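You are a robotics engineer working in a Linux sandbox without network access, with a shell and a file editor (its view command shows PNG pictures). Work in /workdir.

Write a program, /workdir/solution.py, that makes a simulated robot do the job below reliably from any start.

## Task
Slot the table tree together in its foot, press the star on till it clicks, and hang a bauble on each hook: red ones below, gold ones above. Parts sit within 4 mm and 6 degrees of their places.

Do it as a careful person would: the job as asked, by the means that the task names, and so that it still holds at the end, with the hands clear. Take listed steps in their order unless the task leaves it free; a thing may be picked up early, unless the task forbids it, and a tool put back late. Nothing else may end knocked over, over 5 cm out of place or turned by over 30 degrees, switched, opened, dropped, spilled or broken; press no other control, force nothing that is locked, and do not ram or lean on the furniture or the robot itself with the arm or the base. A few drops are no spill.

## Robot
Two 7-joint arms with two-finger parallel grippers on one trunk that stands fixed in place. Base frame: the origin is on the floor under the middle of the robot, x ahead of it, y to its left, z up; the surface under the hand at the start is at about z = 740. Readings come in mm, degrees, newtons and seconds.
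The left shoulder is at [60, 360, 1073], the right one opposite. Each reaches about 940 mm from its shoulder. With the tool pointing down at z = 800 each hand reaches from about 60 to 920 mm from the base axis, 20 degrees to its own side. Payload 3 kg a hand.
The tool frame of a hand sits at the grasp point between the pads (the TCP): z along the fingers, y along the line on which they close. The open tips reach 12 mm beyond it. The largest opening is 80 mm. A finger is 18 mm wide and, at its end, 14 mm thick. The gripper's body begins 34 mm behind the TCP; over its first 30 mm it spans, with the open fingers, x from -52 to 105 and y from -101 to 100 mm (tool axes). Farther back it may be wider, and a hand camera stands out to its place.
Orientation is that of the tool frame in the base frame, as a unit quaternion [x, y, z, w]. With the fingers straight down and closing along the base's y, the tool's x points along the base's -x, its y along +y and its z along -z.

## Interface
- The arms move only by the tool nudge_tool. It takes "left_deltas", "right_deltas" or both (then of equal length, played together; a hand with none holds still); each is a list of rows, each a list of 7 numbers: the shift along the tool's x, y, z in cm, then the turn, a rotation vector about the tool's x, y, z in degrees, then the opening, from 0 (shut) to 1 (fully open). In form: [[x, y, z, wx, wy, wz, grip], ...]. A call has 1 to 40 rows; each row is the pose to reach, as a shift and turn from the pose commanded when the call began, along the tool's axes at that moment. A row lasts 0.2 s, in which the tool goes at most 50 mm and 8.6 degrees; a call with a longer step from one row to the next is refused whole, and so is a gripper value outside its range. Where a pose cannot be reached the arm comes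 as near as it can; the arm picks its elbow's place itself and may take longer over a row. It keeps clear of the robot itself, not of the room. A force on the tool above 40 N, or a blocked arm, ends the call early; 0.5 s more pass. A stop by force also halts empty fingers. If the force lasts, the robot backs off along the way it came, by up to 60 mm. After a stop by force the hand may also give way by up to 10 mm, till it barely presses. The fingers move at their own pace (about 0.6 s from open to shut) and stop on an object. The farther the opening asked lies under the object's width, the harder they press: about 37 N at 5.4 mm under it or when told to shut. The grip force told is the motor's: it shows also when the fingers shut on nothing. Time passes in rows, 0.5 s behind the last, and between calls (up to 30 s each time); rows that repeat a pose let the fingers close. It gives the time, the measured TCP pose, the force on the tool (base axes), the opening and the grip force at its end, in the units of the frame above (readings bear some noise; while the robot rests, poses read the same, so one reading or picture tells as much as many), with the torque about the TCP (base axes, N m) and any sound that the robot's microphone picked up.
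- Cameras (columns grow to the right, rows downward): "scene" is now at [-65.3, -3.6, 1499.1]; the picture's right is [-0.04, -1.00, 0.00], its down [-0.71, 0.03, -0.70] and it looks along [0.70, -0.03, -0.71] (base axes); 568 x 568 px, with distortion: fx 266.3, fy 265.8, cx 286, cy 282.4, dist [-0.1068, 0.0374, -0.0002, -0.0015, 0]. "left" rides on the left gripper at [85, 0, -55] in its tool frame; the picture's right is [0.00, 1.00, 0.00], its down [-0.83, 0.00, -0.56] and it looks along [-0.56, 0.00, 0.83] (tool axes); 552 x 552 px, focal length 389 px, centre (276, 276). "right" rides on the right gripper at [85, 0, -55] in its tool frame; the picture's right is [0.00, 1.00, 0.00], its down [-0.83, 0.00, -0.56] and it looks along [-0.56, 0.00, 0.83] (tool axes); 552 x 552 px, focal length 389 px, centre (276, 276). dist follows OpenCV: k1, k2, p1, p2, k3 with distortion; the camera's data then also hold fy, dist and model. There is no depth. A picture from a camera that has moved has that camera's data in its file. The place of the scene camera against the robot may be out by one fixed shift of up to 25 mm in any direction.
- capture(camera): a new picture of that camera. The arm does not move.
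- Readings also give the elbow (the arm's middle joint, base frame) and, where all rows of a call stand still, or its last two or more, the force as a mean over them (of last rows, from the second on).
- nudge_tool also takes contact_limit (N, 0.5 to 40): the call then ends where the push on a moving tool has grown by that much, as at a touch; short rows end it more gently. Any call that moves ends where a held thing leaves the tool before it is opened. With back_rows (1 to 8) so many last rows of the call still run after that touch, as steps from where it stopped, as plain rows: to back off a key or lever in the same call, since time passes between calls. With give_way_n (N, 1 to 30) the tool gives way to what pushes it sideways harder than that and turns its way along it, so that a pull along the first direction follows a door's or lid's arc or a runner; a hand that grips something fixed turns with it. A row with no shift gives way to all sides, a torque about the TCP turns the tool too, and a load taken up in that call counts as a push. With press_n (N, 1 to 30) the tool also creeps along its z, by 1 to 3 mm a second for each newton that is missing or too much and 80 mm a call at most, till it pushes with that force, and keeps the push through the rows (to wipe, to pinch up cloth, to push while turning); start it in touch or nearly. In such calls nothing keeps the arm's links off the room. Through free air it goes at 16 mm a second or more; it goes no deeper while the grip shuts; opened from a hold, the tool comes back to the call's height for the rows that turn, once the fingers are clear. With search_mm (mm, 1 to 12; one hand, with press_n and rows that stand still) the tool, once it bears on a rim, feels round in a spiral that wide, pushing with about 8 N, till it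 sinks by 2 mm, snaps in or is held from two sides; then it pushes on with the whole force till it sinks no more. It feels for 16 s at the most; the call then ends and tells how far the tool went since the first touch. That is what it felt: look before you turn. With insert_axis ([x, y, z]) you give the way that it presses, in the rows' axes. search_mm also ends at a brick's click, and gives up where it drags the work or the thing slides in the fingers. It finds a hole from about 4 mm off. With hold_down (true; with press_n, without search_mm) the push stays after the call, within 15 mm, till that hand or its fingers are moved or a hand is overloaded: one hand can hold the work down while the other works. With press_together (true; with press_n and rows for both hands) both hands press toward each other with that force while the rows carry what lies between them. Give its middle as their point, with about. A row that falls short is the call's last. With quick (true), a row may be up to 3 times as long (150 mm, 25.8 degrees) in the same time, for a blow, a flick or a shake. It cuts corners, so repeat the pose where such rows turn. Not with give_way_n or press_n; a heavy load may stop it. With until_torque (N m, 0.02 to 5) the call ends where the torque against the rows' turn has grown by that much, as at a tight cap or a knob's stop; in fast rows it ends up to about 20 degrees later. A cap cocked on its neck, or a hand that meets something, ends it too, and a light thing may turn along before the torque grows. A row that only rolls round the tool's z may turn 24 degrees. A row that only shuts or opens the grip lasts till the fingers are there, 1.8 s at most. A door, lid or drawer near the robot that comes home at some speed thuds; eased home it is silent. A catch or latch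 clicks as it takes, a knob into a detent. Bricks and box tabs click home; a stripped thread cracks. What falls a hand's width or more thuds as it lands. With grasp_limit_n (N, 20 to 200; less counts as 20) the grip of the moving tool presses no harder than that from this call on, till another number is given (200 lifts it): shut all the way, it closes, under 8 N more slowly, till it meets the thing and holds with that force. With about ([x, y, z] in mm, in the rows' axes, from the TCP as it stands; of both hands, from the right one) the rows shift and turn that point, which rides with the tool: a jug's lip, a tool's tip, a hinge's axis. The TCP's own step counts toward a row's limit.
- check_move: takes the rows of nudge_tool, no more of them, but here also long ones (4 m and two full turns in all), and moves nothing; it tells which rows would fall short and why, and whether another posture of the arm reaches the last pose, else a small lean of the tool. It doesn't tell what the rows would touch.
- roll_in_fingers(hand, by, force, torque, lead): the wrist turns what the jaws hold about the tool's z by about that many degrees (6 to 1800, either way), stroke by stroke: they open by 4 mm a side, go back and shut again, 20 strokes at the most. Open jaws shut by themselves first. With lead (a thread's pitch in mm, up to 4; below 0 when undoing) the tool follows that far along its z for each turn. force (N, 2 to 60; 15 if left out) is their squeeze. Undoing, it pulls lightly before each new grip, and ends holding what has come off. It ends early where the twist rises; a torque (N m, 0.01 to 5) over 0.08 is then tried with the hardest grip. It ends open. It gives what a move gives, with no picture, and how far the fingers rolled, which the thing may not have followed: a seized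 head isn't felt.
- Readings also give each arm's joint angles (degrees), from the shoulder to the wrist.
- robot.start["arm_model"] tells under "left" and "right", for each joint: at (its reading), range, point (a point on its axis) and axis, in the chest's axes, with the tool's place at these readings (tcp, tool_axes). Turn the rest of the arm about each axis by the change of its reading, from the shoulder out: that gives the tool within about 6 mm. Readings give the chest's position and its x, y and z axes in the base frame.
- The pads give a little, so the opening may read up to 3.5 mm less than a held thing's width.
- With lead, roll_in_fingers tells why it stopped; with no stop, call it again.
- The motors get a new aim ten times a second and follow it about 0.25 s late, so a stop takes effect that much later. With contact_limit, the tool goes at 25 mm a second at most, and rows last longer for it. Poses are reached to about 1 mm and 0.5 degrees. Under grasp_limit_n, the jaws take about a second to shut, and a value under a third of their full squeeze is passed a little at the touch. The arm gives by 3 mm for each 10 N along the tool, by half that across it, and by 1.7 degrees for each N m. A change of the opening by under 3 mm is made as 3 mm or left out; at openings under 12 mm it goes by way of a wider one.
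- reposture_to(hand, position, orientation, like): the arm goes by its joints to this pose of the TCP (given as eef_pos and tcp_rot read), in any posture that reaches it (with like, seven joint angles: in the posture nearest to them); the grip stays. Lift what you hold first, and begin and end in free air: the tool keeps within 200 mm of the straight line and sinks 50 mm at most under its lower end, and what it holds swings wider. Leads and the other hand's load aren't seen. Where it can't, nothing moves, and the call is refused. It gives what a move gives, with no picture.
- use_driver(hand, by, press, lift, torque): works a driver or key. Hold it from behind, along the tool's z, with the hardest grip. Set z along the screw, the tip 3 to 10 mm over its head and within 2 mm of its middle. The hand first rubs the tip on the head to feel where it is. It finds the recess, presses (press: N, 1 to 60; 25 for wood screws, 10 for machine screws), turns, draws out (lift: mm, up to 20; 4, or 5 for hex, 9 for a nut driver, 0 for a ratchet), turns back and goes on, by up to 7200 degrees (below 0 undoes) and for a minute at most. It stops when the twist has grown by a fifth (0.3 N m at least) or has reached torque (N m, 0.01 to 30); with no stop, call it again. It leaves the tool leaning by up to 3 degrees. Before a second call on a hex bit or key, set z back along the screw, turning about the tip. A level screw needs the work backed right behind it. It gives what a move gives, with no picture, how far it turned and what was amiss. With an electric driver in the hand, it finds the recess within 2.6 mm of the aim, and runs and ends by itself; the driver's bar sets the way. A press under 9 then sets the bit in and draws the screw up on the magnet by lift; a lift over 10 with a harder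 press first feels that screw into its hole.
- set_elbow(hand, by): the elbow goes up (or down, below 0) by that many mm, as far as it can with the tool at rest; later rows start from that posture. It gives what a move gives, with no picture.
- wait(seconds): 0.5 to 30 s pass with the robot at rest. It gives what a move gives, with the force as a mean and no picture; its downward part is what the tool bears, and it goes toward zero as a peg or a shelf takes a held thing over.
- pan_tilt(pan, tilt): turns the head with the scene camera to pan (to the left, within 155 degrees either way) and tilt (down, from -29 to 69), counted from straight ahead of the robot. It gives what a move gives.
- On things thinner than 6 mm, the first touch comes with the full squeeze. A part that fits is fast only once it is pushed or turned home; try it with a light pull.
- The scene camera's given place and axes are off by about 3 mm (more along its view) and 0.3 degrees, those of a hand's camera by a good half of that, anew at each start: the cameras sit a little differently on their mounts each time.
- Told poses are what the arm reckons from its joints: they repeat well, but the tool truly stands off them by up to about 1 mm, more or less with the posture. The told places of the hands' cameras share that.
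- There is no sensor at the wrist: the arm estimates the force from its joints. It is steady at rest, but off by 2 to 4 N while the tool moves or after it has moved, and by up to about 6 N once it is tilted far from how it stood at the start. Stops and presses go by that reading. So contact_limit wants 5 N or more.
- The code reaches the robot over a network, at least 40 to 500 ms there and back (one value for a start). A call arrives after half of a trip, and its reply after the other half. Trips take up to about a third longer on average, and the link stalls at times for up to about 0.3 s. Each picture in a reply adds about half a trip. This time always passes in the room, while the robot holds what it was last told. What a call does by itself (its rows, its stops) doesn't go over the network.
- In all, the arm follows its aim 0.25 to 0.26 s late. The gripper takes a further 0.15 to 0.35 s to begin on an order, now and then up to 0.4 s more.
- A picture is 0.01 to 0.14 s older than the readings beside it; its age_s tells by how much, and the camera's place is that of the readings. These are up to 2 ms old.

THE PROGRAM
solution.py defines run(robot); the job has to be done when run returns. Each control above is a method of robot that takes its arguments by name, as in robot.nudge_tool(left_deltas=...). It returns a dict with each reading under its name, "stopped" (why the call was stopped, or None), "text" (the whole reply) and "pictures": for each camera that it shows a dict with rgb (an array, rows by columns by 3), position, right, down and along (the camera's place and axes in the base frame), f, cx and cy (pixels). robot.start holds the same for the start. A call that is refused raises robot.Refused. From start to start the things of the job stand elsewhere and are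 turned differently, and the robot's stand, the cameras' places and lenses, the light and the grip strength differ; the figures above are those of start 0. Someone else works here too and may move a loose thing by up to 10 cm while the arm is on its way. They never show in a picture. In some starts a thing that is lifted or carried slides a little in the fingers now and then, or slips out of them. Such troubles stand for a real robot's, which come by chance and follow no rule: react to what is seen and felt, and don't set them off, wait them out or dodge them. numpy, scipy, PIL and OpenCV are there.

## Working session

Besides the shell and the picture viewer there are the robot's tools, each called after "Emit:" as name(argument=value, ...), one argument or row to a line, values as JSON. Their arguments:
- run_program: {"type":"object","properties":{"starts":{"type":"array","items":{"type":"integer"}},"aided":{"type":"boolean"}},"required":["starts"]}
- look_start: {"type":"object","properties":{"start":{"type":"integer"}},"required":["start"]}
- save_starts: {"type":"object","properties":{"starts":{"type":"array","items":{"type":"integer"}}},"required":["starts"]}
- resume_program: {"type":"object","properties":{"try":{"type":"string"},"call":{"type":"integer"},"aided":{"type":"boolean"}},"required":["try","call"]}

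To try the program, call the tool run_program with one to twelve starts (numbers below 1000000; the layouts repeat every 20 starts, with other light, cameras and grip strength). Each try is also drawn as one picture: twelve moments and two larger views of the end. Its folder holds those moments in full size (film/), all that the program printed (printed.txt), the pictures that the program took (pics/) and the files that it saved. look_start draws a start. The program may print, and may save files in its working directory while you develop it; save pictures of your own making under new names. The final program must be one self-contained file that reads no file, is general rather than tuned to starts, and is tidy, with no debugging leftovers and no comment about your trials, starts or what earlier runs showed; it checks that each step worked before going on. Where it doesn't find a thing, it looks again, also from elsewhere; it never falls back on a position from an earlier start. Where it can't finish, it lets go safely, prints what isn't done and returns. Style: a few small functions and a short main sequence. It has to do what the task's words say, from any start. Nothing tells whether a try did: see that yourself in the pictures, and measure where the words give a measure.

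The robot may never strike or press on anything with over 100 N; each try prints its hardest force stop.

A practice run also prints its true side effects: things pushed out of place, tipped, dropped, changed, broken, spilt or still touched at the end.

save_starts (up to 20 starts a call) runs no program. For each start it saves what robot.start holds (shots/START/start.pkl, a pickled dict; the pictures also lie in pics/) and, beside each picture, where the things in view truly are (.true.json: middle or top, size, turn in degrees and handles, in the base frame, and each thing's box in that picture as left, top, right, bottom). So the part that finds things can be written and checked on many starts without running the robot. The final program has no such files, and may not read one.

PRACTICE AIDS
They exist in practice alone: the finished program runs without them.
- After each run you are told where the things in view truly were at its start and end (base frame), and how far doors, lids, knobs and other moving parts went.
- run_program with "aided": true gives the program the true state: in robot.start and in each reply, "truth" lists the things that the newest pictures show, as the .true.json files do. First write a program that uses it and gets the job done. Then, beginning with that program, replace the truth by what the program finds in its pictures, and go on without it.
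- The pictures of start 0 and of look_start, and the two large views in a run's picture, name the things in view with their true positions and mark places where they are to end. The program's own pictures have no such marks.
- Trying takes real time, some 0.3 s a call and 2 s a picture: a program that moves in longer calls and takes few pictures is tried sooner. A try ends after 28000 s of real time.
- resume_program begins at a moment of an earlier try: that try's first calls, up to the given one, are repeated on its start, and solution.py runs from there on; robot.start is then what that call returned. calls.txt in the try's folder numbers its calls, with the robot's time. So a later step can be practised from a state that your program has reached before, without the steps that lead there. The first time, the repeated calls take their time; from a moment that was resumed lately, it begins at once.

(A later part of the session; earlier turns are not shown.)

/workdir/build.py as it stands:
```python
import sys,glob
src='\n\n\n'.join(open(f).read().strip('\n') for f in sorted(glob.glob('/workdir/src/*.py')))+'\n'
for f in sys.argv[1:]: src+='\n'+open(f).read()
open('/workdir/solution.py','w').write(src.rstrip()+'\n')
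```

View /workdir/pics/m6009.png

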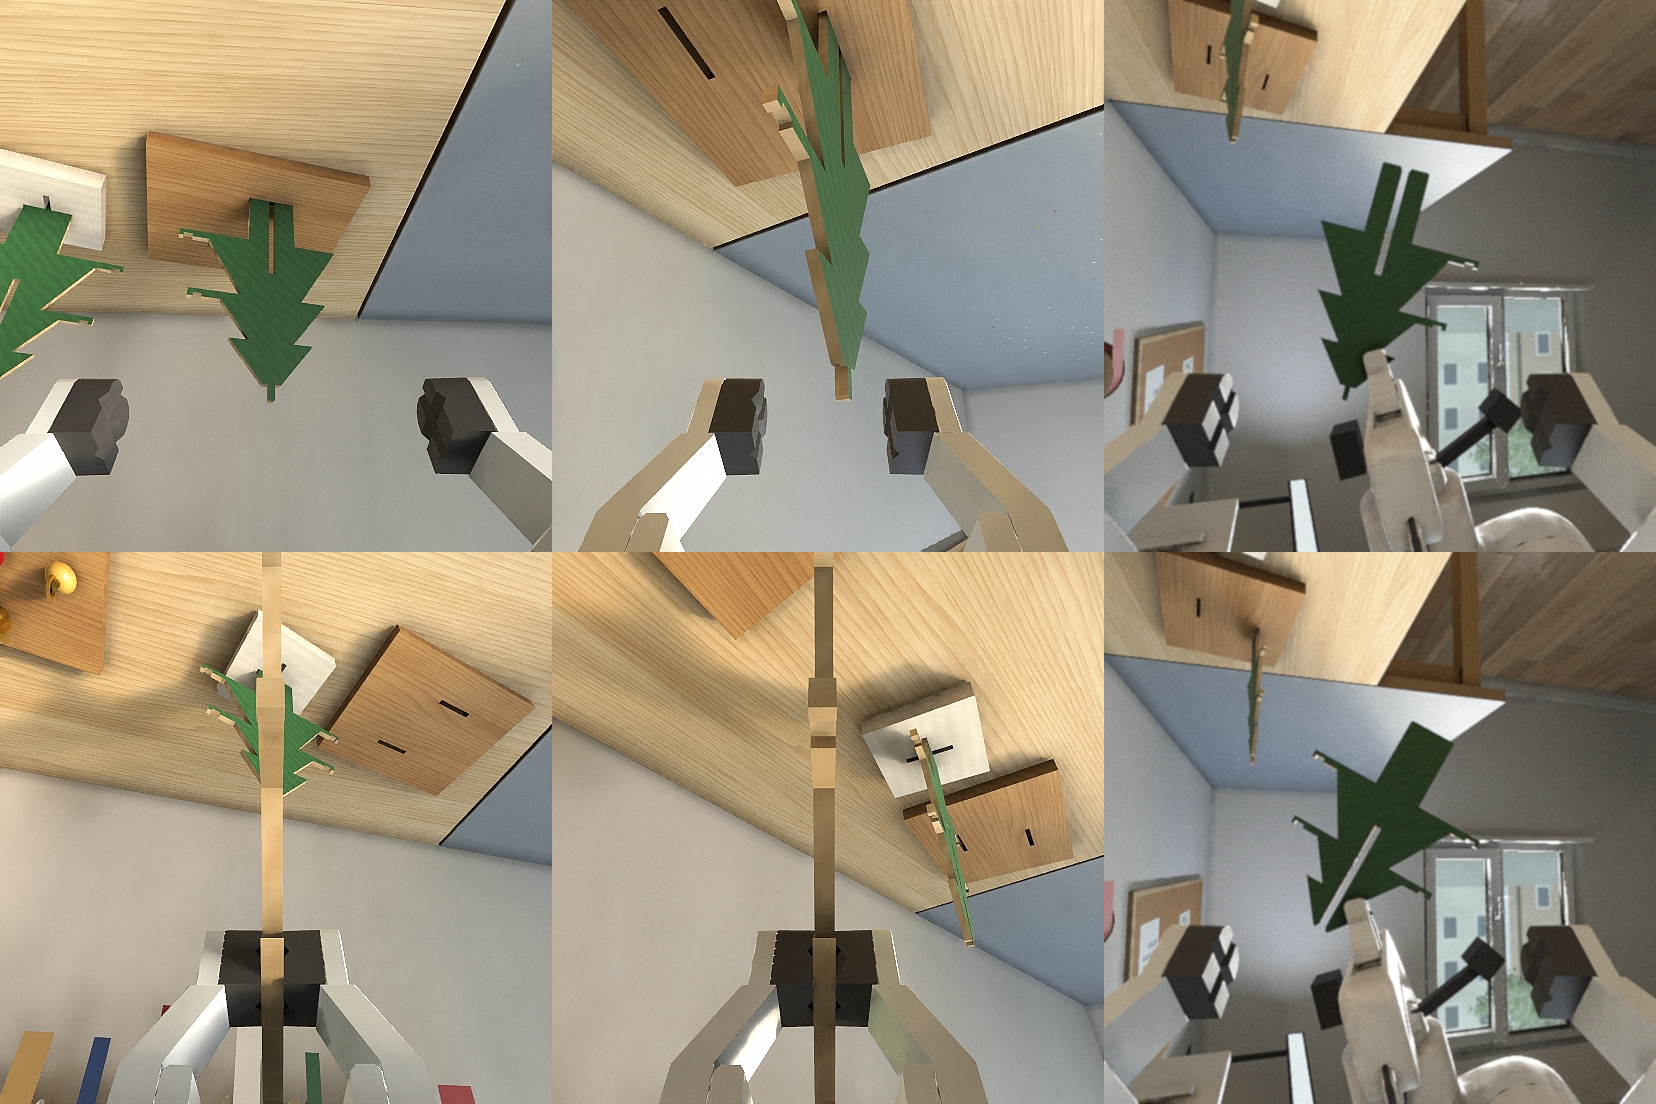

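```bash
cd /workdir && cat src/c_arm.py; cat dev/log.py dev/main.py
```

```text
# ---------------------------------------------------------------- the arms

CLEAR_Z, LOW_Z, ELBOW_OUT = TABLE_Z + 290, TABLE_Z + 130, 1275
PLAIN_POSTURE = [0, 0, 0, 115, 0, 65, 10]
CAMERA_TILT = 34.3
CAMERA = pose((85, 0, -55), -CAMERA_TILT * Y) @ pose(turn=90 * Z)

# The way to the wall behind the table, and how far the hand may go that way at each height, past reels and a shelf.
WALL, WALL_LIMIT = heading(-44), ((1035, 1073, 1320, 1390), (750, 645, 645, 500))

# The wrist's middle joint sits behind the TCP and beside the tool's axis. Up to its limit it may be on any side.
WRIST_BACK, WRIST_ASIDE, WRIST_LIMIT = 207, 88, 515
WRIST = Ball(70, 'white').bulk + (WRIST_ASIDE, 0, -WRIST_BACK)


def filled(*boxes):
    """Points all through these boxes, each given by opposite corners."""
    return np.array([point for low, high in boxes for point in itertools.product(
        *(np.linspace(a, b, 2 + (b - a) // 12) for a, b in zip(low, high)))])


# The gripper's body, its back, its camera, the box across from that, and the wrist; then a finger of the shut hand.
HAND = filled(((-21, -102, -100), (21, 102, -34)), ((-12, -82, -130), (12, 82, -100)), ((21, -15, -85), (105, 15, -48)),
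              ((-52, -12, -80), (-21, 12, -46)), ((-42, -42, -272), (42, 42, -100)))
FINGER = filled(((-9, 0, -15), (9, 14, 12)), ((-9, 0, -34), (9, 30, -15)))


def fingers(T, opening):
    return [carry(T, (FINGER + opening / 2 * Y) * (1, side, 1)) for side in (1, -1)]


def whole_hand(T):
    return np.vstack([carry(T, HAND), *fingers(T, 50)])


class Relief:
    """A map of heights over the table, made of the hulls of these sets of points."""

    def __init__(self, things):
        heights = np.full((700, 700), TABLE_Z, np.float32)
        for points in sorted(things, key=lambda points: points[:, 2].max()):
            cv2.fillConvexPoly(heights, cv2.convexHull(self.cells(points)), points[:, 2].max())
        self.heights = cv2.dilate(heights, np.ones((3, 3)))

    @staticmethod
    def cells(points):
        return np.int32(points[:, :2] / 2 + (0.5, 350.5)).clip(0, 699)

    def over(self, points):
        """How high these points are over the map."""
        columns, rows = self.cells(points).T
        return points[:, 2] - self.heights[rows, columns]

    def below(self, points):
        return self.over(points).min()

    def room(self, T, opening):
        """The room under the hand at this pose, less 3 mm for all but the fingers."""
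        return min(self.below(carry(T, HAND)) - 3, *map(self.below, fingers(T, opening)))


class Trouble(Exception):
    """A step did not work."""


def require(condition, message):
    if not condition:
        raise Trouble(message)


class Arm:
    """One arm with its hand camera and that camera's last two views.

    While it carries a thing, load is that thing's model, held its pose in the tool's frame and source where it was.
    """

    def __init__(self, robot, side, relief):
        self.robot, self.side, self.relief = robot, side, relief
        self.sign = sign = 1 if side == 'left' else -1
        self.shoulder, self.middle_yaw = np.array([60, 360 * sign, 1073]), -75 * sign
        self.rest = tool((370, 60 + 370 * sign, 1050), 0, 10)
        self.unbent = tool((490, 20 * sign, 1080), -20 * sign, 0)
        self.mount, self.gains, self.opening, self.heard, self.views = pose(), 1, 80, '', []
        self.held = self.load = self.source = None
        self.read(robot.start)

    def read(self, reply):
        turn = Rotation.from_quat(reply[self.side + '_tcp_rot']).as_rotvec()
        self.pose = pose(reply[self.side + '_eef_pos'], np.degrees(turn))
        self.width, self.joints = reply[self.side + '_gripper_width'], reply[self.side + '_joint angles']
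        self.elbow_z, self.twist = reply[self.side + '_elbow'][2], pose(turn=self.sign * self.joints[6] * Z)
        self.heard += ''.join(line for line in reply['text'].splitlines() if line.startswith('heard'))
        if self.width < 1.5:
            self.held = None

    def work(self, control, **arguments):
        """Works a control of the robot and checks that the load is still held. Tells why it was stopped, if it was."""
        reply, loaded = control(**arguments), self.held is not None
        self.read(reply)
        require(self.held is not None or not loaded, f'the part has slipped from the {self.side} hand')
        return reply['stopped']

    def rows(self, poses):
        """The rows for these poses. Their rotation vectors grow on past half a turn."""
        rows, last = [], 0 * Z
        for D in inverse(self.pose) @ np.array(poses):
            turn = turn_of(D)
            last = turn - 360 * unit(turn) if np.linalg.norm(turn - last) > 180 else turn
            rows.append([*(place_of(D) / 10).tolist(), *last.tolist(), self.opening / 80])
        return {self.side + '_deltas': rows}

    def push(self, *ways, step=40, turn=8, stay=0, **options):
        """Goes through these poses, or as far as it gets. Tells why it was stopped, if it was."""
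        poses = between(self.pose, ways, step, turn) + [ways[-1]] * stay
        for first in range(0, len(poses), 40):
            batch = poses[first:first + 40]
            stopped = self.work(self.robot.nudge_tool, **self.rows(batch), **options)
            if stopped or apart(self.pose, batch[-1])[0] > 5:
                return stopped

    def move(self, *ways, leeway=4, **options):
        """Goes through these poses in free air, to within leeway mm of the last and half as many degrees."""
        stopped = self.push(*ways, **options)
        if not stopped and 0.75 * leeway < apart(self.pose, ways[-1])[0] < 2 * leeway + 20:
            stopped = self.push(ways[-1], stay=1)
        far, angle = apart(self.pose, ways[-1])
        require(not stopped, stopped)
        require(max(far, 2 * angle) < leeway, f'the {self.side} hand fell short by {far:.0f} mm, {angle:.0f} degrees')

    def jaws(self, opening):
        self.opening = opening
        self.push(self.pose, stay=3)

    def slack(self, T):
        """By how many mm this tool pose lies within the arm's stretch."""
        x, y, z = carry(inverse(T), self.shoulder) + WRIST_BACK * Z
        return 719 - np.hypot(z, np.hypot(x, y) - WRIST_ASIDE)

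    def roll(self, T):
        """How far this tool pose is turned from the middle of the wrist's range."""
        return wrap(bearing(T[:3, 1]) - 90 - self.middle_yaw)

    def strain(self, poses):
        """For each of these tool poses, roughly how near the elbow and the wrist's joints come to their ends.

        It is infinite where the forearm would come near the wall or the tree.
        """
        def angle(a, b):
            return np.degrees(np.arccos(np.clip(np.sum(a * b, axis=1), -1, 1)))

        x, y, z, place = np.transpose(poses, (2, 0, 1))[..., :3]
        wrist = place - WRIST_BACK * z
        forearm = unit(wrist - self.shoulder - 400 * Z)
        hinge = unit(np.cross(forearm, z))
        shares = ((np.linalg.norm(wrist - self.shoulder, axis=1) - 520) / 160, (angle(forearm, z) - 80) / 55,
                  angle(hinge, unit(np.cross(Z, forearm))) / 110, angle(hinge, unit(y - x)) / 110)
        clear = (wrist @ WALL < WRIST_LIMIT) & (wrist @ Z > CLEAR_Z)
        return np.where(clear, np.sum(np.power(shares, 4), axis=0), np.inf)

    def facing(self, T):
        return bearing(place_of(T) - self.shoulder)

    def cargo(self):
        """Points round the held thing, in the tool's frame."""
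        return np.zeros((1, 3)) if self.held is None else np.vstack(bulk_of(self.load, self.held))

    def wall_gap(self, T, body=HAND):
        points = carry(T, np.vstack([body, self.cargo()]))
        return np.min(np.interp(points[:, 2], *WALL_LIMIT) - points @ WALL)

    def off_wall(self, T, body=HAND):
        return shifted(T, min(self.wall_gap(T, body), 0) * WALL)

    def within_reach(self, T):
        """This pose, shifted till the arm is neither stretched nor folded right up, and off the wall."""
        while self.slack(T) < 15:
            T = shifted(T, 5 * unit(self.shoulder - place_of(T)))
        while self.slack(T) > 485:
            T = shifted(T, 5 * heading(self.facing(T)))
        return self.off_wall(T)

    def route(self, goal, height=None):
        """Poses that lead to the goal clear of the wall, by way of this height or of one that clears the tree."""
        height = height or max(CLEAR_Z, FOOT_Z + PEG_TOP + 10 + np.linalg.norm(self.cargo(), axis=1).max())
        a, b = (self.within_reach(shifted(T, (height - T[2, 3]) * Z)) if T[2, 3] < height else T
                for T in (self.pose, goal))
        *rise, a = (self.off_wall(T, carry(self.twist, WRIST)) for T in between(self.pose, [a], 40, 8))
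        middle = tool((place_of(a) + place_of(b)) / 2, self.middle_yaw + (self.roll(a) + self.roll(b)) / 2, 0)
        level = between(a, [middle, b] if abs(self.roll(a) - self.roll(b)) > 140 else [b], 38, 7.5)
        ways = [*rise, a, *map(self.within_reach, level[:-1]), b, goal]
        return list(map(self.off_wall, between(self.pose, ways, 44, 8)))

    def can_follow(self, poses):
        poses = poses[::-1][::len(poses) // 40 + 1][::-1]
        return 'every row is in reach' in self.robot.check_move(**self.rows(poses))['text']

    def can_reach(self, *ways, leeway=0):
        return (min(min(self.slack(T) - 8, self.wall_gap(T)) for T in ways) > -leeway
                and self.can_follow(self.route(ways[0]) + list(ways[1:])))

    def go_toward(self, goal):
        """Goes to this pose, or at least to its place."""
        path = self.route(goal)
        if not self.can_follow(path):
            path = self.route(shifted(self.pose, place_of(goal) - place_of(self.pose)))
        stopped = self.push(*path)
        require(not stopped, stopped)

    def parked(self):
        return apart(self.pose, self.rest)[0] < 10

    def park(self):
        if not self.parked():
            self.go_toward(self.rest)

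    def shift_elbow(self, by=400):
        self.work(self.robot.set_elbow, hand=self.side, by=by)

    def unwind_wrist(self):
        """Swings the tool a little, so that the wrist bends the plain way or, once it does, the forearm rolls back."""
        roll, bend = self.joints[4:6]
        axis = Y if bend < 20 or abs(roll) < 30 else -self.sign * np.sign(roll) * X
        self.push(self.pose @ pose(turn=carry(self.twist, 20 * axis)), stay=1)

    def reposture(self, like):
        """Goes by the joints to the unbent pose, in a posture like this one. Tells whether there was a way."""
        turn = Rotation.from_matrix(self.unbent[:3, :3])
        try:
            stopped = self.work(self.robot.reposture_to, hand=self.side, like=like,
                                position=place_of(self.unbent).tolist(), orientation=turn.as_quat().tolist())
        except self.robot.Refused:
            return False
        require(not stopped, stopped)
        return True

    def untwist(self):
        """Regains the plain posture far from the wall, with the elbow over the shoulder, where that takes no swing."""
        for _ in range(7):
            if apart(self.pose, self.unbent)[0] > 20:
                self.go_toward(self.unbent)
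            self.shift_elbow()
            self.shift_elbow()
            if self.reposture(PLAIN_POSTURE) or self.reposture([*self.joints[:3], *PLAIN_POSTURE[3:]]):
                return
            self.unwind_wrist()
        raise Trouble(f'the {self.side} arm does not untwist')

    def travel(self, goal, height=None, then=(), **options):
        """Goes to a pose by way of this height, in a posture from which it can go on through further poses."""
        if not self.can_follow([*self.route(goal, height), *then]):
            self.untwist()
        self.move(*self.route(goal, height), stay=1, **options)

    def look(self, at_load=False):
        """A view of the hand camera with the fingers hidden, and the held thing too unless that is looked at."""
        view = View(self.robot.capture(camera=self.side)['pictures'][self.side], self.mount, self.gains)
        for points in fingers(self.pose, self.width):
            view.hide((points[:, None] + 2 * CORNERS).reshape(-1, 3))
        if self.held is not None and not at_load:
            view.hide_thing(self.load, self.pose @ self.held)
        self.views = [*self.views[-1:], view]
        return view

    def look_at(self, target, distance, yaw, dip, height=None):
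        """A view of the target from this distance or more, facing yaw and looking down by dip, past the load."""
        T, relief = tool((0, 0, 0), yaw, 90 - CAMERA_TILT - dip), self.relief()
        self.opening, sight = (80, Z) if self.held is None else (0, unit(Z + 0.3 * X))
        goals = [self.within_reach(shifted(T, target - carry(T @ CAMERA, (distance + more) * sight)))
                 for more in range(0, 241, 20)]
        aloft = self.within_reach(shifted(goals[-1], max(CLEAR_Z - goals[-1][2, 3], 0) * Z))
        self.travel(next((T for T in goals if relief.room(T, 80) > 15), aloft), height, leeway=40)
        if abs(self.joints[1]) > 20 and abs(self.joints[2]) > 60:
            self.shift_elbow()
        return self.look()

    def peek(self, T):
        """A pose short of this tool pose, from which the camera sees past the fingers."""
        aside = 20 * np.sign(wrap(self.facing(T) - self.middle_yaw) - self.roll(T))
        return self.within_reach(turned(T @ pose(-60 * Z), aside, place_of(T)))

    def fits(self, relief, T, opening):
        """Whether the hand gets at this pose from above, clear of the wall and of the things in the relief."""
        return (relief.room(T, opening) > 0 and self.wall_gap(T) > 0 and 8 < self.slack(T) < 490
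                and relief.room(self.peek(T), opening) > 5)

    def ease_wrist(self, T):
        """Swings the elbow out if the fingers point outward at a pose near by, so that the wrist can turn over."""
        if T[:3, 2] @ heading(self.facing(T)) > 0.4 and self.slack(T) > 200 and self.elbow_z > ELBOW_OUT + 20:
            self.shift_elbow(ELBOW_OUT - self.elbow_z)

    def take(self, thing, shapes, grasp, opening, width, height=None, then=(), entry=35 * Z):
        """Makes sure from close by that a thing is at this pose, comes in from the entry and shuts the fingers."""
        goal, self.opening = thing @ grasp, opening
        self.ease_wrist(goal)
        self.travel(self.peek(goal), height, [shifted(goal, entry), goal, *then], leeway=40)
        seen, share, _ = fit([self.look()], shapes, thing, (1, 1, 1, 0, 0, 0), 4)
        require(share > 0.15 and apart(seen, thing)[0] < 4, 'it is no longer where it was seen')
        self.move(shifted(goal, entry), step=12)
        self.shut_on(thing, shapes, grasp, width)

    def shut_on(self, thing, shapes, grasp, width):
        goal, opening = thing @ grasp, self.opening
        self.push(goal, step=5, stay=1, contact_limit=10)
        require(apart(self.pose, goal)[0] < 4, 'something is in the way of the hand')
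        self.jaws(0)
        if not width - 3.5 < self.width < width + 1.5:
            self.let_go(opening)
            raise Trouble('the grasp missed')
        self.held, self.load, self.source = inverse(self.pose) @ thing, shapes, thing

    def lift(self):
        self.move(shifted(self.pose, 20 * Z), self.within_reach(shifted(self.pose, 60 * Z)), step=15, leeway=20)

    def let_go(self, opening, away=None):
        self.jaws(opening)
        self.held = None
        self.move(self.pose @ pose(-45 * Z) if away is None else shifted(self.pose, away), step=15)

    def set_down(self, thing):
        """Carries the held thing as low as there is room, lowers it to this pose or a touch, and lets it go."""
        def clear(height):
            return all(min(relief.room(way, self.width), relief.below(carry(way, self.cargo()))) > 8
                       for way in self.route(shifted(T, 40 * Z), height))

        T, relief = thing @ inverse(self.held), self.relief()
        self.travel(shifted(T, 40 * Z), next(filter(clear, (T[2, 3] + 55, LOW_Z)), None), [T], step=25)
        self.push(shifted(T, -1.5 * Z), step=2, contact_limit=6)
        self.let_go(min(self.width + 16, 80))

    def put_back(self):
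        if self.held is not None:
            self.set_down(self.source)


np.set_printoptions(precision=1, suppress=True, linewidth=200)
def show(T):
    return f'{place_of(T)} yaw {yaw_of(T):.1f} tilt {turn_of(inverse(upright((0,0,0),yaw_of(T)))@T)[:2]}'
class Spy:
    def __init__(s, robot):
        s.r, s.start, s.Refused, s.n, s.truth, s.verbose = robot, robot.start, robot.Refused, 0, {}, True
        s.note(robot.start)
    def note(s, r):
        s.t = r.get('time_s', getattr(s, '__dict__').get('t', 0))
        for t in r.get('truth') or []: s.truth[t['name']] = t
        s.last_truth = r.get('truth') or s.__dict__.get('last_truth', [])
    def __getattr__(s, name):
        f = getattr(s.r, name)
        def call(**kw):
            r = f(**kw); s.n += 1; s.note(r)
            if name == 'nudge_tool':
                d = 'left' if 'left_deltas' in kw else 'right'
                w = r[d + '_gripper_width']; o = s.__dict__.setdefault('grip', {})
                if kw[d + '_deltas'][-1][6] == 0 and d not in o: o[d] = (r['time_s'], r[d + '_eef_pos']); print(f'  #{s.n} GRIP {d} w={w} t={r["time_s"]} p={r[d + "_eef_pos"]}')
                if kw[d + '_deltas'][-1][6] > 0: o.pop(d, 0)
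            if name == 'nudge_tool':
                d = 'left' if 'left_deltas' in kw else 'right'
                o = {k: v for k, v in kw.items() if 'deltas' not in k}
                extra = [l for l in r['text'].split('\n') if not l.startswith(('left', 'right', 'time_s', 'chest', 'head', 'stops so far'))]
                if s.verbose or o or r['stopped'] or 'heard' in r['text']:
                    print(f"  #{s.n} t={r['time_s']} {d[0]} {len(kw[d+'_deltas'])} {o or ''} p={r[d+'_eef_pos']} F={r[d+'_force']} w={r[d+'_gripper_width']} q={[round(q) for q in r[d+'_joint angles']]} {' | '.join(extra)[:330]}")
            elif name == 'check_move' and 'every row is in reach' not in r['text']:
                print(f'  #{s.n} check', r['text'][:200].replace('\n', ' '))
            elif name == 'reposture_to': print(f'  #{s.n} reposture', kw['hand'], r['time_s'], r[kw['hand'] + '_joint angles'], r['stopped'])
            elif name == 'set_elbow': print(f'  #{s.n} elbow', kw['hand'], r['time_s'], [round(q) for q in r[kw['hand'] + '_joint angles']], r['stopped'])
            elif name == 'capture' and s.verbose: print(f'  #{s.n} capture', kw)
            return r
        return call
_init = View.__init__
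def _keep(self, picture, *a, **k):
    _init(self, picture, *a, **k); self.rgb = np.asarray(picture['rgb'])
View.__init__ = _keep
def overlay(views, shapes, T, covers, floor, name):
    out = []
    for v in views:
        pts, nrm, edge = trace(v, shapes, T, 0.5, covers, floor)
        allp = np.concatenate([v.project(carry(T @ l, list(sh.edges(carry(inverse(T @ l), place_of(v.pose))))[0])).reshape(-1, 2) for sh, l in shapes] + [v.project(place_of(T))[None]])
        lo, hi = np.maximum(allp.min(0) - 25, 0).astype(int), np.minimum(allp.max(0) + 25, 551).astype(int)
        if min(hi - lo) < 5: continue
        k = min(6, 480 / max(hi - lo)); im = v.rgb.copy(); im[v.blind > 0] //= 2
        im = cv2.resize(np.ascontiguousarray(im[lo[1]:hi[1], lo[0]:hi[0], ::-1]), None, fx=k, fy=k, interpolation=cv2.INTER_CUBIC)
        px = v.project(carry(T, pts))
        for p, m in zip(px, np.sum(px * nrm, 1) - edge):
            cv2.circle(im, tuple(int(c) for c in ((p - lo + 0.5) * k - 0.5).round()), 1, (255, 255, 0) if abs(m) < 1.2 else (255, 0, 255), -1)
        pad = np.zeros((484, im.shape[1] + 4, 3), np.uint8); pad[:im.shape[0], :im.shape[1]] = im[:484]; out.append(pad)
    if out: cv2.imwrite(name + '.jpg', np.hstack(out), [1, 88])
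_fit, _count, _quiet, _shares = fit, [0], [0], []
def fit(views, shapes, guess, spread, reach, covers=(), floor=TABLE_Z, **kw):
    T, share, mount = _fit(views, shapes, guess, spread, reach, covers, floor, **kw)
    if _quiet[0]: return T, share, mount
    _count[0] += 1
    import sys
    print(f'  fit{_count[0]} {sys._getframe(1).f_code.co_name} {shapes[0][0].colour} n={len(views)} share={share:.2f} {show(T)}' + (f' mount {place_of(mount)} {turn_of(mount).round(2).tolist()}' if kw else ''))
    if share < 0.6: overlay(views, shapes, T, covers, floor, f'fit{_count[0]}')
    return T, share, mount
def lit(T): return f'pose({place_of(T).round(2).tolist()}, {turn_of(T).round(3).tolist()})'
def _hush(f, tell):
    def g(*a, **k):
        _quiet[0] += 1
        try: r = f(*a, **k)
        finally: _quiet[0] -= 1
        print('  ' + f.__name__, tell(r)); return r
    return g
fit_halves = _hush(fit_halves, lambda r: f'{r[1]:.2f} ' + ' '.join(('four ' if h is FOUR else 'two ') + show(T) for h, T in r[0].items()))
spot_baubles = _hush(spot_baubles, lambda r: ' '.join(f'{c[0]}{place_of(T).round()}y{yaw_of(T):.0f}t{tilt_of(T):.0f}' for c, T in r))
_note = note_slip
def note_slip(arm, view):
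    before, _quiet[0] = arm.held, _quiet[0] + 1
    try: _note(arm, view)
    finally: _quiet[0] -= 1
    fit([view], arm.load, arm.pose @ arm.held, (3, 3, 3, 0, 0, 0), 4)
    D = arm.held @ inverse(before); print('  slip', arm.side, place_of(D), turn_of(D))
spot_anyhow = _hush(spot_anyhow, lambda r: f'{r[1]:.2f} {show(r[0])}')
_off = off_notch
def off_notch(views, tree, side, colour):
    r = _off(views, tree, side, colour); print('  OFF', side, colour, len(views), r); return r
def hung_truth(job):
    rows = [t for t in job.robot.last_truth if t['name'] == 'hanging bauble' and t['centre'][2] > 785]
    four = [t for t in job.robot.last_truth if t['name'].startswith('four')]
    return four and ' '.join(f"[z{t['centre'][2]:.0f} r{np.hypot(*np.subtract(t['centre'], four[0]['centre'])[:2]):.0f} y{wrap(t['yaw'] - four[0]['yaw'], 90):.0f} t{t['tilt']}]" for t in rows)
_run, _succeeds = run, succeeds
import builtins, time, pickle
_log = open('log.txt', 'w')
NAMES = {FOUR: 'four', TWO: 'two'}
def print(*a):
    builtins.print(*a, file=_log, flush=True)
    t = ' '.join(map(str, a))
    if t.split(':')[0] in ('survey', 'slot_half', 'press_star', 'hang_bauble', 'clear_hands', 'check_baubles', 'right_tree', 'Not done', 'DROP') or t.startswith('The tree'): builtins.print(t[:110])
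def save(job):
    d = {k: v for k, v in job.__dict__.items() if k not in ('robot', 'left', 'right')}
    for k in ('tree', 'racked'):
        if k in d: d[k] = {NAMES[h]: T for h, T in d[k].items()}
    d['lifted'] = [NAMES[h] for h in d['lifted']]
    d['gains'] = (job.left.gains, job.right.gains)
    d['mounts'] = (job.left.mount, job.right.mount)
    pickle.dump(d, open(f'state{job.robot.n}.pkl', 'wb'))
def restore(job, path):
    d = pickle.load(open(path, 'rb'))
    job.left.mount, job.right.mount = d.pop('mounts')
    job.left.gains, job.right.gains = d.pop('gains', (1, 1))
    for k in ('tree', 'racked'):
        if d.get(k) is not None: d[k] = {FOUR if h in ('four', True) else TWO: T for h, T in d[k].items()}
    d['lifted'] = [FOUR if h == 'four' else TWO for h in d.get('lifted', [])]
    job.__dict__.update({k: v for k, v in d.items() if v is not None})
    for arm in (job.left, job.right): arm.opening = 80 if arm.width > 60 else 34
def succeeds(job, step, *d):
    print(f'== {step.__name__} {[NAMES.get(x, x) for x in d]} call {job.robot.n} t {job.robot.t}')
    print('  TRUE', hung_truth(job))
    save(job); job.robot.step = step.__name__
    return _succeeds(job, step, *d)
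def run(robot):
    robot = Spy(robot); robot.verbose = True
    _run(robot)
```

```bash
cd /workdir && python build.py dev/log.py dev/main.py && cat src/d_find.py src/h_main.py | head -290
```

```text
# ---------------------------------------------------------------- finding things

SWEEP = [np.array([x, y, TABLE_Z]) for x, y in ((720, 30), (820, 230), (520, -160), (600, 200), (660, -220))]


def seek(arm, spot, near, name, height=None):
    """Looks for a thing where it is expected, then all over the table. Gives what was spotted and the view."""
    for target, distance, by in [(p, 350, height) for p in near] + [(p, 480, None) for p in SWEEP]:
        view = arm.look_at(target, distance, arm.facing(pose(target)), 55, by)
        found = spot(view)
        if found is not None:
            return found, view
    raise Trouble(f'the {name} is nowhere to be seen')


def sharpen_foot(view):
    foot, score = spot_foot(view)
    if score > 0.2:
        foot, share, _ = fit([view], FOOT_MODEL, foot, (8, 8, 0, 0, 0, 5), 8)
        if share > 0.6:
            return foot


def find_foot(arm, near):
    """The foot's pose from views all round it, which also tell the hand camera's mount and colour cast."""
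    foot, view = seek(arm, sharpen_foot, near, 'foot')
    views = [view] + [arm.look_at(place_of(foot), distance, arm.facing(foot) + turn, dip)
                      for distance, turn, dip in ((320, -40, 60), (380, 0, 38), (320, 40, 60))]
    foot, share, mount = fit(views, FOOT_MODEL, foot, (5, 5, 1, 0, 0, 3), 8, mount_spread=(2, 2, 2, 0.3, 0.3, 0.3))
    require(share > 0.8, 'the views of the foot do not agree')
    arm.mount, arm.gains = mount, white_balance(views, foot)
    return foot


def fit_halves(views, poses):
    """Refines the poses of halves that may cover each other. Gives them with the share of their edges found."""
    poses, shares = dict(poses), {}
    for half in list(poses) * len(poses):
        covers = [(other, T) for other, T in poses.items() if other is not half]
        poses[half], shares[half], _ = fit(views, model(half), poses[half], (5, 5, 3, 3, 1, 3), 8, covers, FOOT_Z + 18)
    return poses, min(shares.values())


def side_views(arm, base):
    return [arm.look_at(carry(base, 100 * Z), 340, arm.facing(base) + aside, 35) for aside in (30, -30)]


def find_in_rack(arm, seats, near, foot):
    """Poses of halves that stand together in these seats, away from the foot."""
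    def spot(view):
        return next((T for T in spot_sheets(view, seats, RACK_Z, 105) if apart(T, foot)[0] > 70), None)

    holder, view = seek(arm, spot, [p + 60 * Z for p in near], 'tree half')
    views = [view] + side_views(arm, holder)
    guesses = [T for T in map(spot, views) if T is not None and apart(T, holder)[0] < 60]
    tried = [fit_halves(views, {half: T @ pose(turn=turn * Z) @ seat for half, seat in seats.items()})
             for T in guesses for turn in (0, 180)]
    poses, share = max(tried, key=lambda fitted: fitted[1])
    require(share > 0.45, 'the tree halves do not show clearly')
    return poses


def spot_tree(view, tree):
    """Rough poses of the halves in the foot, after a move from these poses."""
    base = tree[FOUR]
    seats = {half: inverse(base) @ T for half, T in tree.items()}
    for T in spot_sheets(view, seats, FOOT_Z, 105):
        if apart(T, base)[0] < 130:
            moved = upright(place_of(T), yaw_of(base) + wrap(yaw_of(T) - yaw_of(base), 180 / len(tree)))
            return {half: moved @ seat for half, seat in seats.items()}


def seated(tree):
    return all(abs(T[2, 3] - FOOT_Z) < 3.5 and tilt_of(T) < 4 for T in tree.values())


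def interlock(views, tree):
    """Fits the half that these views show more nearly edge-on once more, close to the axis of the other one."""
    def face_on(half):
        return min(abs((inverse(tree[half]) @ view.pose)[1, 3]) for view in views)

    vague, clear = sorted(tree, key=face_on)
    guess = tree[clear] @ inverse(IN_FOOT[clear]) @ IN_FOOT[vague]
    seen = fit(views, model(vague), guess, (0.3, 0.3, 0.5, 0.2, 0.2, 1), 4, [(clear, tree[clear])], FOOT_Z + 18)[0]
    return {**tree, vague: seen}


def find_tree(arm, tree):
    """Poses of the halves that stand in the foot, given their last known ones."""
    poses, share = fit_halves(side_views(arm, tree[FOUR]), tree)
    if share < 0.55 or not seated(poses):
        tree, view = seek(arm, lambda view: spot_tree(view, tree), [carry(tree[FOUR], 60 * Z)], 'tree')
        poses, share = fit_halves([view] + side_views(arm, tree[FOUR]), tree)
    require(share > 0.4, 'the tree does not show clearly')
    return interlock(arm.views, poses) if TWO in poses and seated(poses) else poses


def two_views(arm, target, distance, height=None):
    return [arm.look_at(target, distance, arm.facing(pose(target)) + aside, 52, height) for aside in (-28, 28)]


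def spot_anyhow(views, shapes, sheet, middle, places):
    """The best pose of a thing with its middle near one of these places, flat if in doubt, and its share of edges."""
    centred = [(shape, pose(-middle * Z) @ local) for shape, local in shapes]
    poses = guess_poses(views, sheet, pose(-middle * Z), places, middle / 6)
    poses += [upright(p, yaw) for p in places if p[2] > TABLE_Z + middle - 1 for yaw in range(0, 180, 20)]
    for kept in (3, 2, 2, 1):
        tried = [fit(views, centred, T, (3, 3, 3, 6, 6, 6), 2 + middle / 20) for T in poses]
        best, shares, _ = zip(*sorted(tried, key=lambda fitted: -fitted[1])[:kept])
        poses = [T @ pose(turn=turn) for T in best for turn in (0 * Z, 180 * Z, *12 * np.eye(3), *-12 * np.eye(3))]
    flat = best[0] @ pose(turn=wrap(bearing(best[0][2]) - 90, 180) * Z)
    flat, share, _ = fit(views, centred, flat, (3, 3, 3, 6, 6, 0), 2 + middle / 20)
    return (flat if share > 0.8 * shares[0] and abs(flat[2, 1]) > 0.9 else best[0]) @ pose(-middle * Z), shares[0]


def find_anyhow(arm, name, shapes, sheet, middle, near, hide):
    """The pose of a thing that may have fallen anyhow. Hide marks in a view what else has its colour."""
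    def spot(view):
        hide(view)
        patches = [view.project(p) for p, area in blobs(view, sheet.colour, BOARD_Z) if area > 300]
        rays = [[view.at_height(pixel, z + up) for z in (TABLE_Z, BOARD_Z) for up in (5, middle)] for pixel in patches]
        if not rays:
            return None
        places = max(rays, key=lambda places: spot_anyhow([view], shapes, sheet, middle, places)[1])
        views = two_views(arm, np.mean(places, axis=0), 120 + 2.7 * middle)
        for other in views:
            hide(other)
        T, share = spot_anyhow([view] + views, shapes, sheet, middle, places)
        return T if share > 0.42 else None

    return seek(arm, spot, near, name)[0]


def find_half(arm, half, others, near):
    def hide(view):
        for other, T in fit_halves([view], others)[0].items():
            view.blind |= cv2.dilate(view.silhouette(other, T), np.ones((9, 9)))

    return find_anyhow(arm, 'tree half', model(half), half, 100, near, hide)


def find_star(arm, seats):
    """The star's pose: in one of these seats, or wherever else it has got to."""
    for seat in seats:
        star, share, _ = fit(two_views(arm, carry(seat, 30 * Z), 200), STAR_MODEL, seat, (4, 4, 1, 1, 1, 6), 5)
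        if share > (0.42 if tilt_of(seat) < 45 else 0.3):
            return star
    near = [place_of(seats[0])]
    return find_anyhow(arm, 'star', STAR_MODEL, STAR_SHADOW, 30, near, lambda view: spot_baubles([view]))


def spot_baubles(views, trimmings=()):
    """The baubles that lie about in these views, each as its colour and its pose, apart from the tree's trimmings."""
    def distinct(a, b):
        return np.linalg.norm(a - b) > 15 and all(
            np.linalg.norm(view.project(a) - view.project(b)) > 7 * view.scale(a) for view in views)

    for view, (shapes, T) in itertools.product(views, trimmings):
        view.hide_thing(shapes, T)
    balls = []
    for colour in NOTCH:
        tried = [fit(views, model(BALLS[colour]), pose(centre), (4, 4, 8, 0, 0, 0), 8)
                 for view in views for centre in spot_balls(view, colour)]
        for ball, share, _ in sorted(tried, key=lambda fitted: -fitted[1]):
            centre = place_of(ball)
            if share > 0.45 and abs(centre[2] - BALL_Z) < 20 and all(distinct(centre, place_of(T)) for _, T in balls):
                balls.append((colour, ball))
    for view, (colour, ball) in itertools.product(views, balls):
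        if colour == 'gold':
            view.hide(carry(ball, 1.1 * BALLS[colour].edges(place_of(view.pose) - place_of(ball))[0]))
    rings = [(colour, guess_poses(views, *bauble_model(colour)[1], [place_of(ball)], 0)[0]) for colour, ball in balls]
    return [(colour, fit(views, bauble_model(colour)[1:], T, (0.3, 0.3, 0.3, 4, 4, 6), 2.5)[0]) for colour, T in rings]


def place_board(baubles):
    """The pose of the board that has the most of these baubles in its seats."""
    def misfit(T):
        return sum(np.linalg.norm(carry(T, SEATS[colour] + SEAT_HEIGHT * Z) - place_of(ball), axis=1).min().clip(0, 20)
                   for colour, ball in baubles)

    return min((upright((*ball[:2, 3], BOARD_Z), yaw) for _, ball in baubles for yaw in range(360)), key=misfit)


def find_board(arm, near):
    """The board's pose and the baubles on it."""
    def spot(view):
        centres = spot_balls(view, 'red') + spot_balls(view, 'gold')
        return np.median(centres, axis=0) if len(centres) > 3 else None

    middle, _ = seek(arm, spot, near, 'bauble board')
    baubles = spot_baubles(two_views(arm, middle, 320))
    require(len(baubles) > 3, 'the baubles do not show clearly')
    return place_board(baubles), baubles


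# ---------------------------------------------------------------- the job

TRIES = 8


class Job:
    """The two arms and what is known of the things on the table."""

    def __init__(self, robot):
        self.robot, self.left, self.right = robot, Arm(robot, 'left', self.relief), Arm(robot, 'right', self.relief)
        self.foot = self.foot_yaw = self.rack = self.rack_home = self.board = self.star = None
        self.near, self.tree, self.lifted, self.loose, self.hung = {}, {}, [], [], []
        self.upset = False

    def arms_in_turn(self):
        """The right arm and then the left one, each with the other out of its way."""
        for arm, other in ((self.right, self.left), (self.left, self.right)):
            other.park()
            yield arm

    def open_spot(self):
        return place_of(self.foot) + 165 * heading(148)

    def standing(self):
        """Poses of the halves in the foot, or before that of the one that waits in the rack."""
        return self.tree or ({} if self.rack is None else {TWO: self.rack @ IN_RACK[TWO]})

    def bare(self):
        return [hook for hook in HOOKS if hook not in self.hung]

    def trimmings(self):
        """The baubles and the star that are on the tree, each as its model and its pose."""
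        baubles = [(bauble_model(colour), on_hook(side_pose(self.tree, side), colour)) for side, colour in self.hung]
        return baubles + ([] if self.star is None else [(STAR_MODEL, self.tree[TWO] @ self.star)])

    def low_things(self, but=None):
        """Sets of points round the foot, the rack, the board and the loose baubles but the one at this pose."""
        blocks = [(self.tree.get(FOUR, self.foot), FOOT_BLOCK), (self.rack, RACK_BLOCK),
                  (self.board, BOARD_BLOCK), (self.board, BOARD_PEG)]
        things = [carry(upright(place_of(T), yaw_of(T)), block) for T, block in blocks if T is not None]
        return things + [points for colour, T in self.loose if but is None or apart(T, but)[0] > 20
                         for points in bulk_of(bauble_model(colour), T)]

    def relief(self, but=None):
        things = self.low_things(but)
        for half, T in self.standing().items():
            things += rim_of(half, T)
        for shapes, T in self.trimmings():
            things += bulk_of(shapes, T)
        return Relief(things)

    def after_move(self, angle, by):
        """The job as it stands once the tree has turned by this angle and slid by so much."""
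        later = copy.copy(self)
        later.tree = {half: shifted(turned(T, angle, place_of(self.tree[FOUR])), by) for half, T in self.tree.items()}
        return later

    def set_foot(self, foot):
        """Takes the slot for the four-hook half that lies most nearly along the wall, with x toward the robot."""
        self.foot_yaw = 225 + wrap(yaw_of(foot) - 225, 90)
        self.foot = upright(place_of(foot), self.foot_yaw)


def survey(job):
    """Sees roughly where things are, and calibrates both hand cameras on the foot."""
    clear_hands(job)
    picture = job.robot.capture(camera='scene')['pictures']['scene']
    foot, _ = spot_foot(View(picture))
    scene = View(picture, gains=1 if foot is None else white_balance([View(picture)], foot))
    greens = sorted(blobs(scene, 'green', RACK_Z + 105), key=lambda blob: -blob[1])
    reds = [p for p, area in blobs(scene, 'red', BALL_Z) if area < 1500 and p @ WALL < WALL_LIMIT[1][0]]
    job.near = {'foot': [] if foot is None else [place_of(foot)], 'rack': [p - 105 * Z for p, _ in greens[:1]],
                'board': [np.median(reds, axis=0)] if reds else []}
    job.near['foot'] = [place_of(find_foot(job.right, job.near['foot']))]
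    job.board, job.loose = find_board(job.right, job.near['board'])
    job.right.park()
    job.set_foot(find_foot(job.left, job.near['foot']))


def draw_back(job):
    """Takes both hands out of the work after a step has gone wrong. A held star or bauble goes back to its place."""
    reply = job.robot.wait(seconds=1)
    busy = [arm for arm in (job.left, job.right) if not arm.parked()]
    for arm in sorted(busy, key=lambda arm: arm.held is not None):
        arm.read(reply)
        if arm.held is None:
            arm.jaws(max(arm.opening, 34))
            if arm.push(arm.pose @ pose(-30 * Z), step=15):
                arm.push(shifted(arm.pose, -30 * WALL), step=15)
        elif TWO in job.tree:
            arm.put_back()
        arm.park()
    for arm in busy:
        arm.untwist()
        arm.park()
```

Emit:
run_program(
  starts=[6009],
)

```text
start 6009: the program ran to its end; ended at 931 s after 649 calls; force stops 0; side effects: none; picture: runs/131_start6009/film.png
truly, at the start (base frame, mm): tree foot middle [733.0, 24.0, 750.0], turned -152.0 degrees; four-hook tree half middle [926.0, 101.0, 844.0], turned -127.0 degrees; two-hook tree half middle [875.0, 167.0, 850.0], turned -127.0 degrees; hanging bauble middle [506.0, -48.0, 776.0], turned -141.0 degrees; hanging bauble middle [497.0, -133.0, 776.0], turned -141.0 degrees; hanging bauble middle [459.0, -86.0, 776.0], turned -141.0 degrees; hanging bauble middle [544.0, -95.0, 776.0], turned -141.0 degrees; hanging bauble middle [412.0, -123.0, 776.0], turned -141.0 degrees; hanging bauble middle [450.0, -170.0, 776.0], turned -141.0 degrees; tree star middle [534.0, -179.0, 785.0], turned 129.0 degrees; bauble board middle [497.0, -133.0, 751.0], turned -141.0 degrees
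truly, at the end (base frame, mm): tree foot middle [735.0, 23.0, 750.0], turned -161.0 degrees; four-hook tree half middle [735.0, 23.0, 846.0], turned -160.0 degrees; two-hook tree half middle [732.0, 33.0, 852.0], turned 109.0 degrees; hanging bauble middle [664.0, -3.0, 795.0], turned -159.0 degrees; hanging bauble middle [711.0, 95.0, 795.0], turned 109.0 degrees; hanging bauble middle [716.0, 80.0, 855.0], turned 108.0 degrees; hanging bauble middle [677.0, 1.0, 855.0], turned -160.0 degrees; hanging bauble middle [806.0, 49.0, 795.0], turned 21.0 degrees; hanging bauble middle [796.0, 45.0, 855.0], turned 22.0 degrees; tree star middle [735.0, 23.0, 975.0], turned -110.0 degrees; bauble board middle [497.0, -131.0, 751.0], turned -142.0 degrees
press_star: the part has slipped from the right hand
The tree is done.
```

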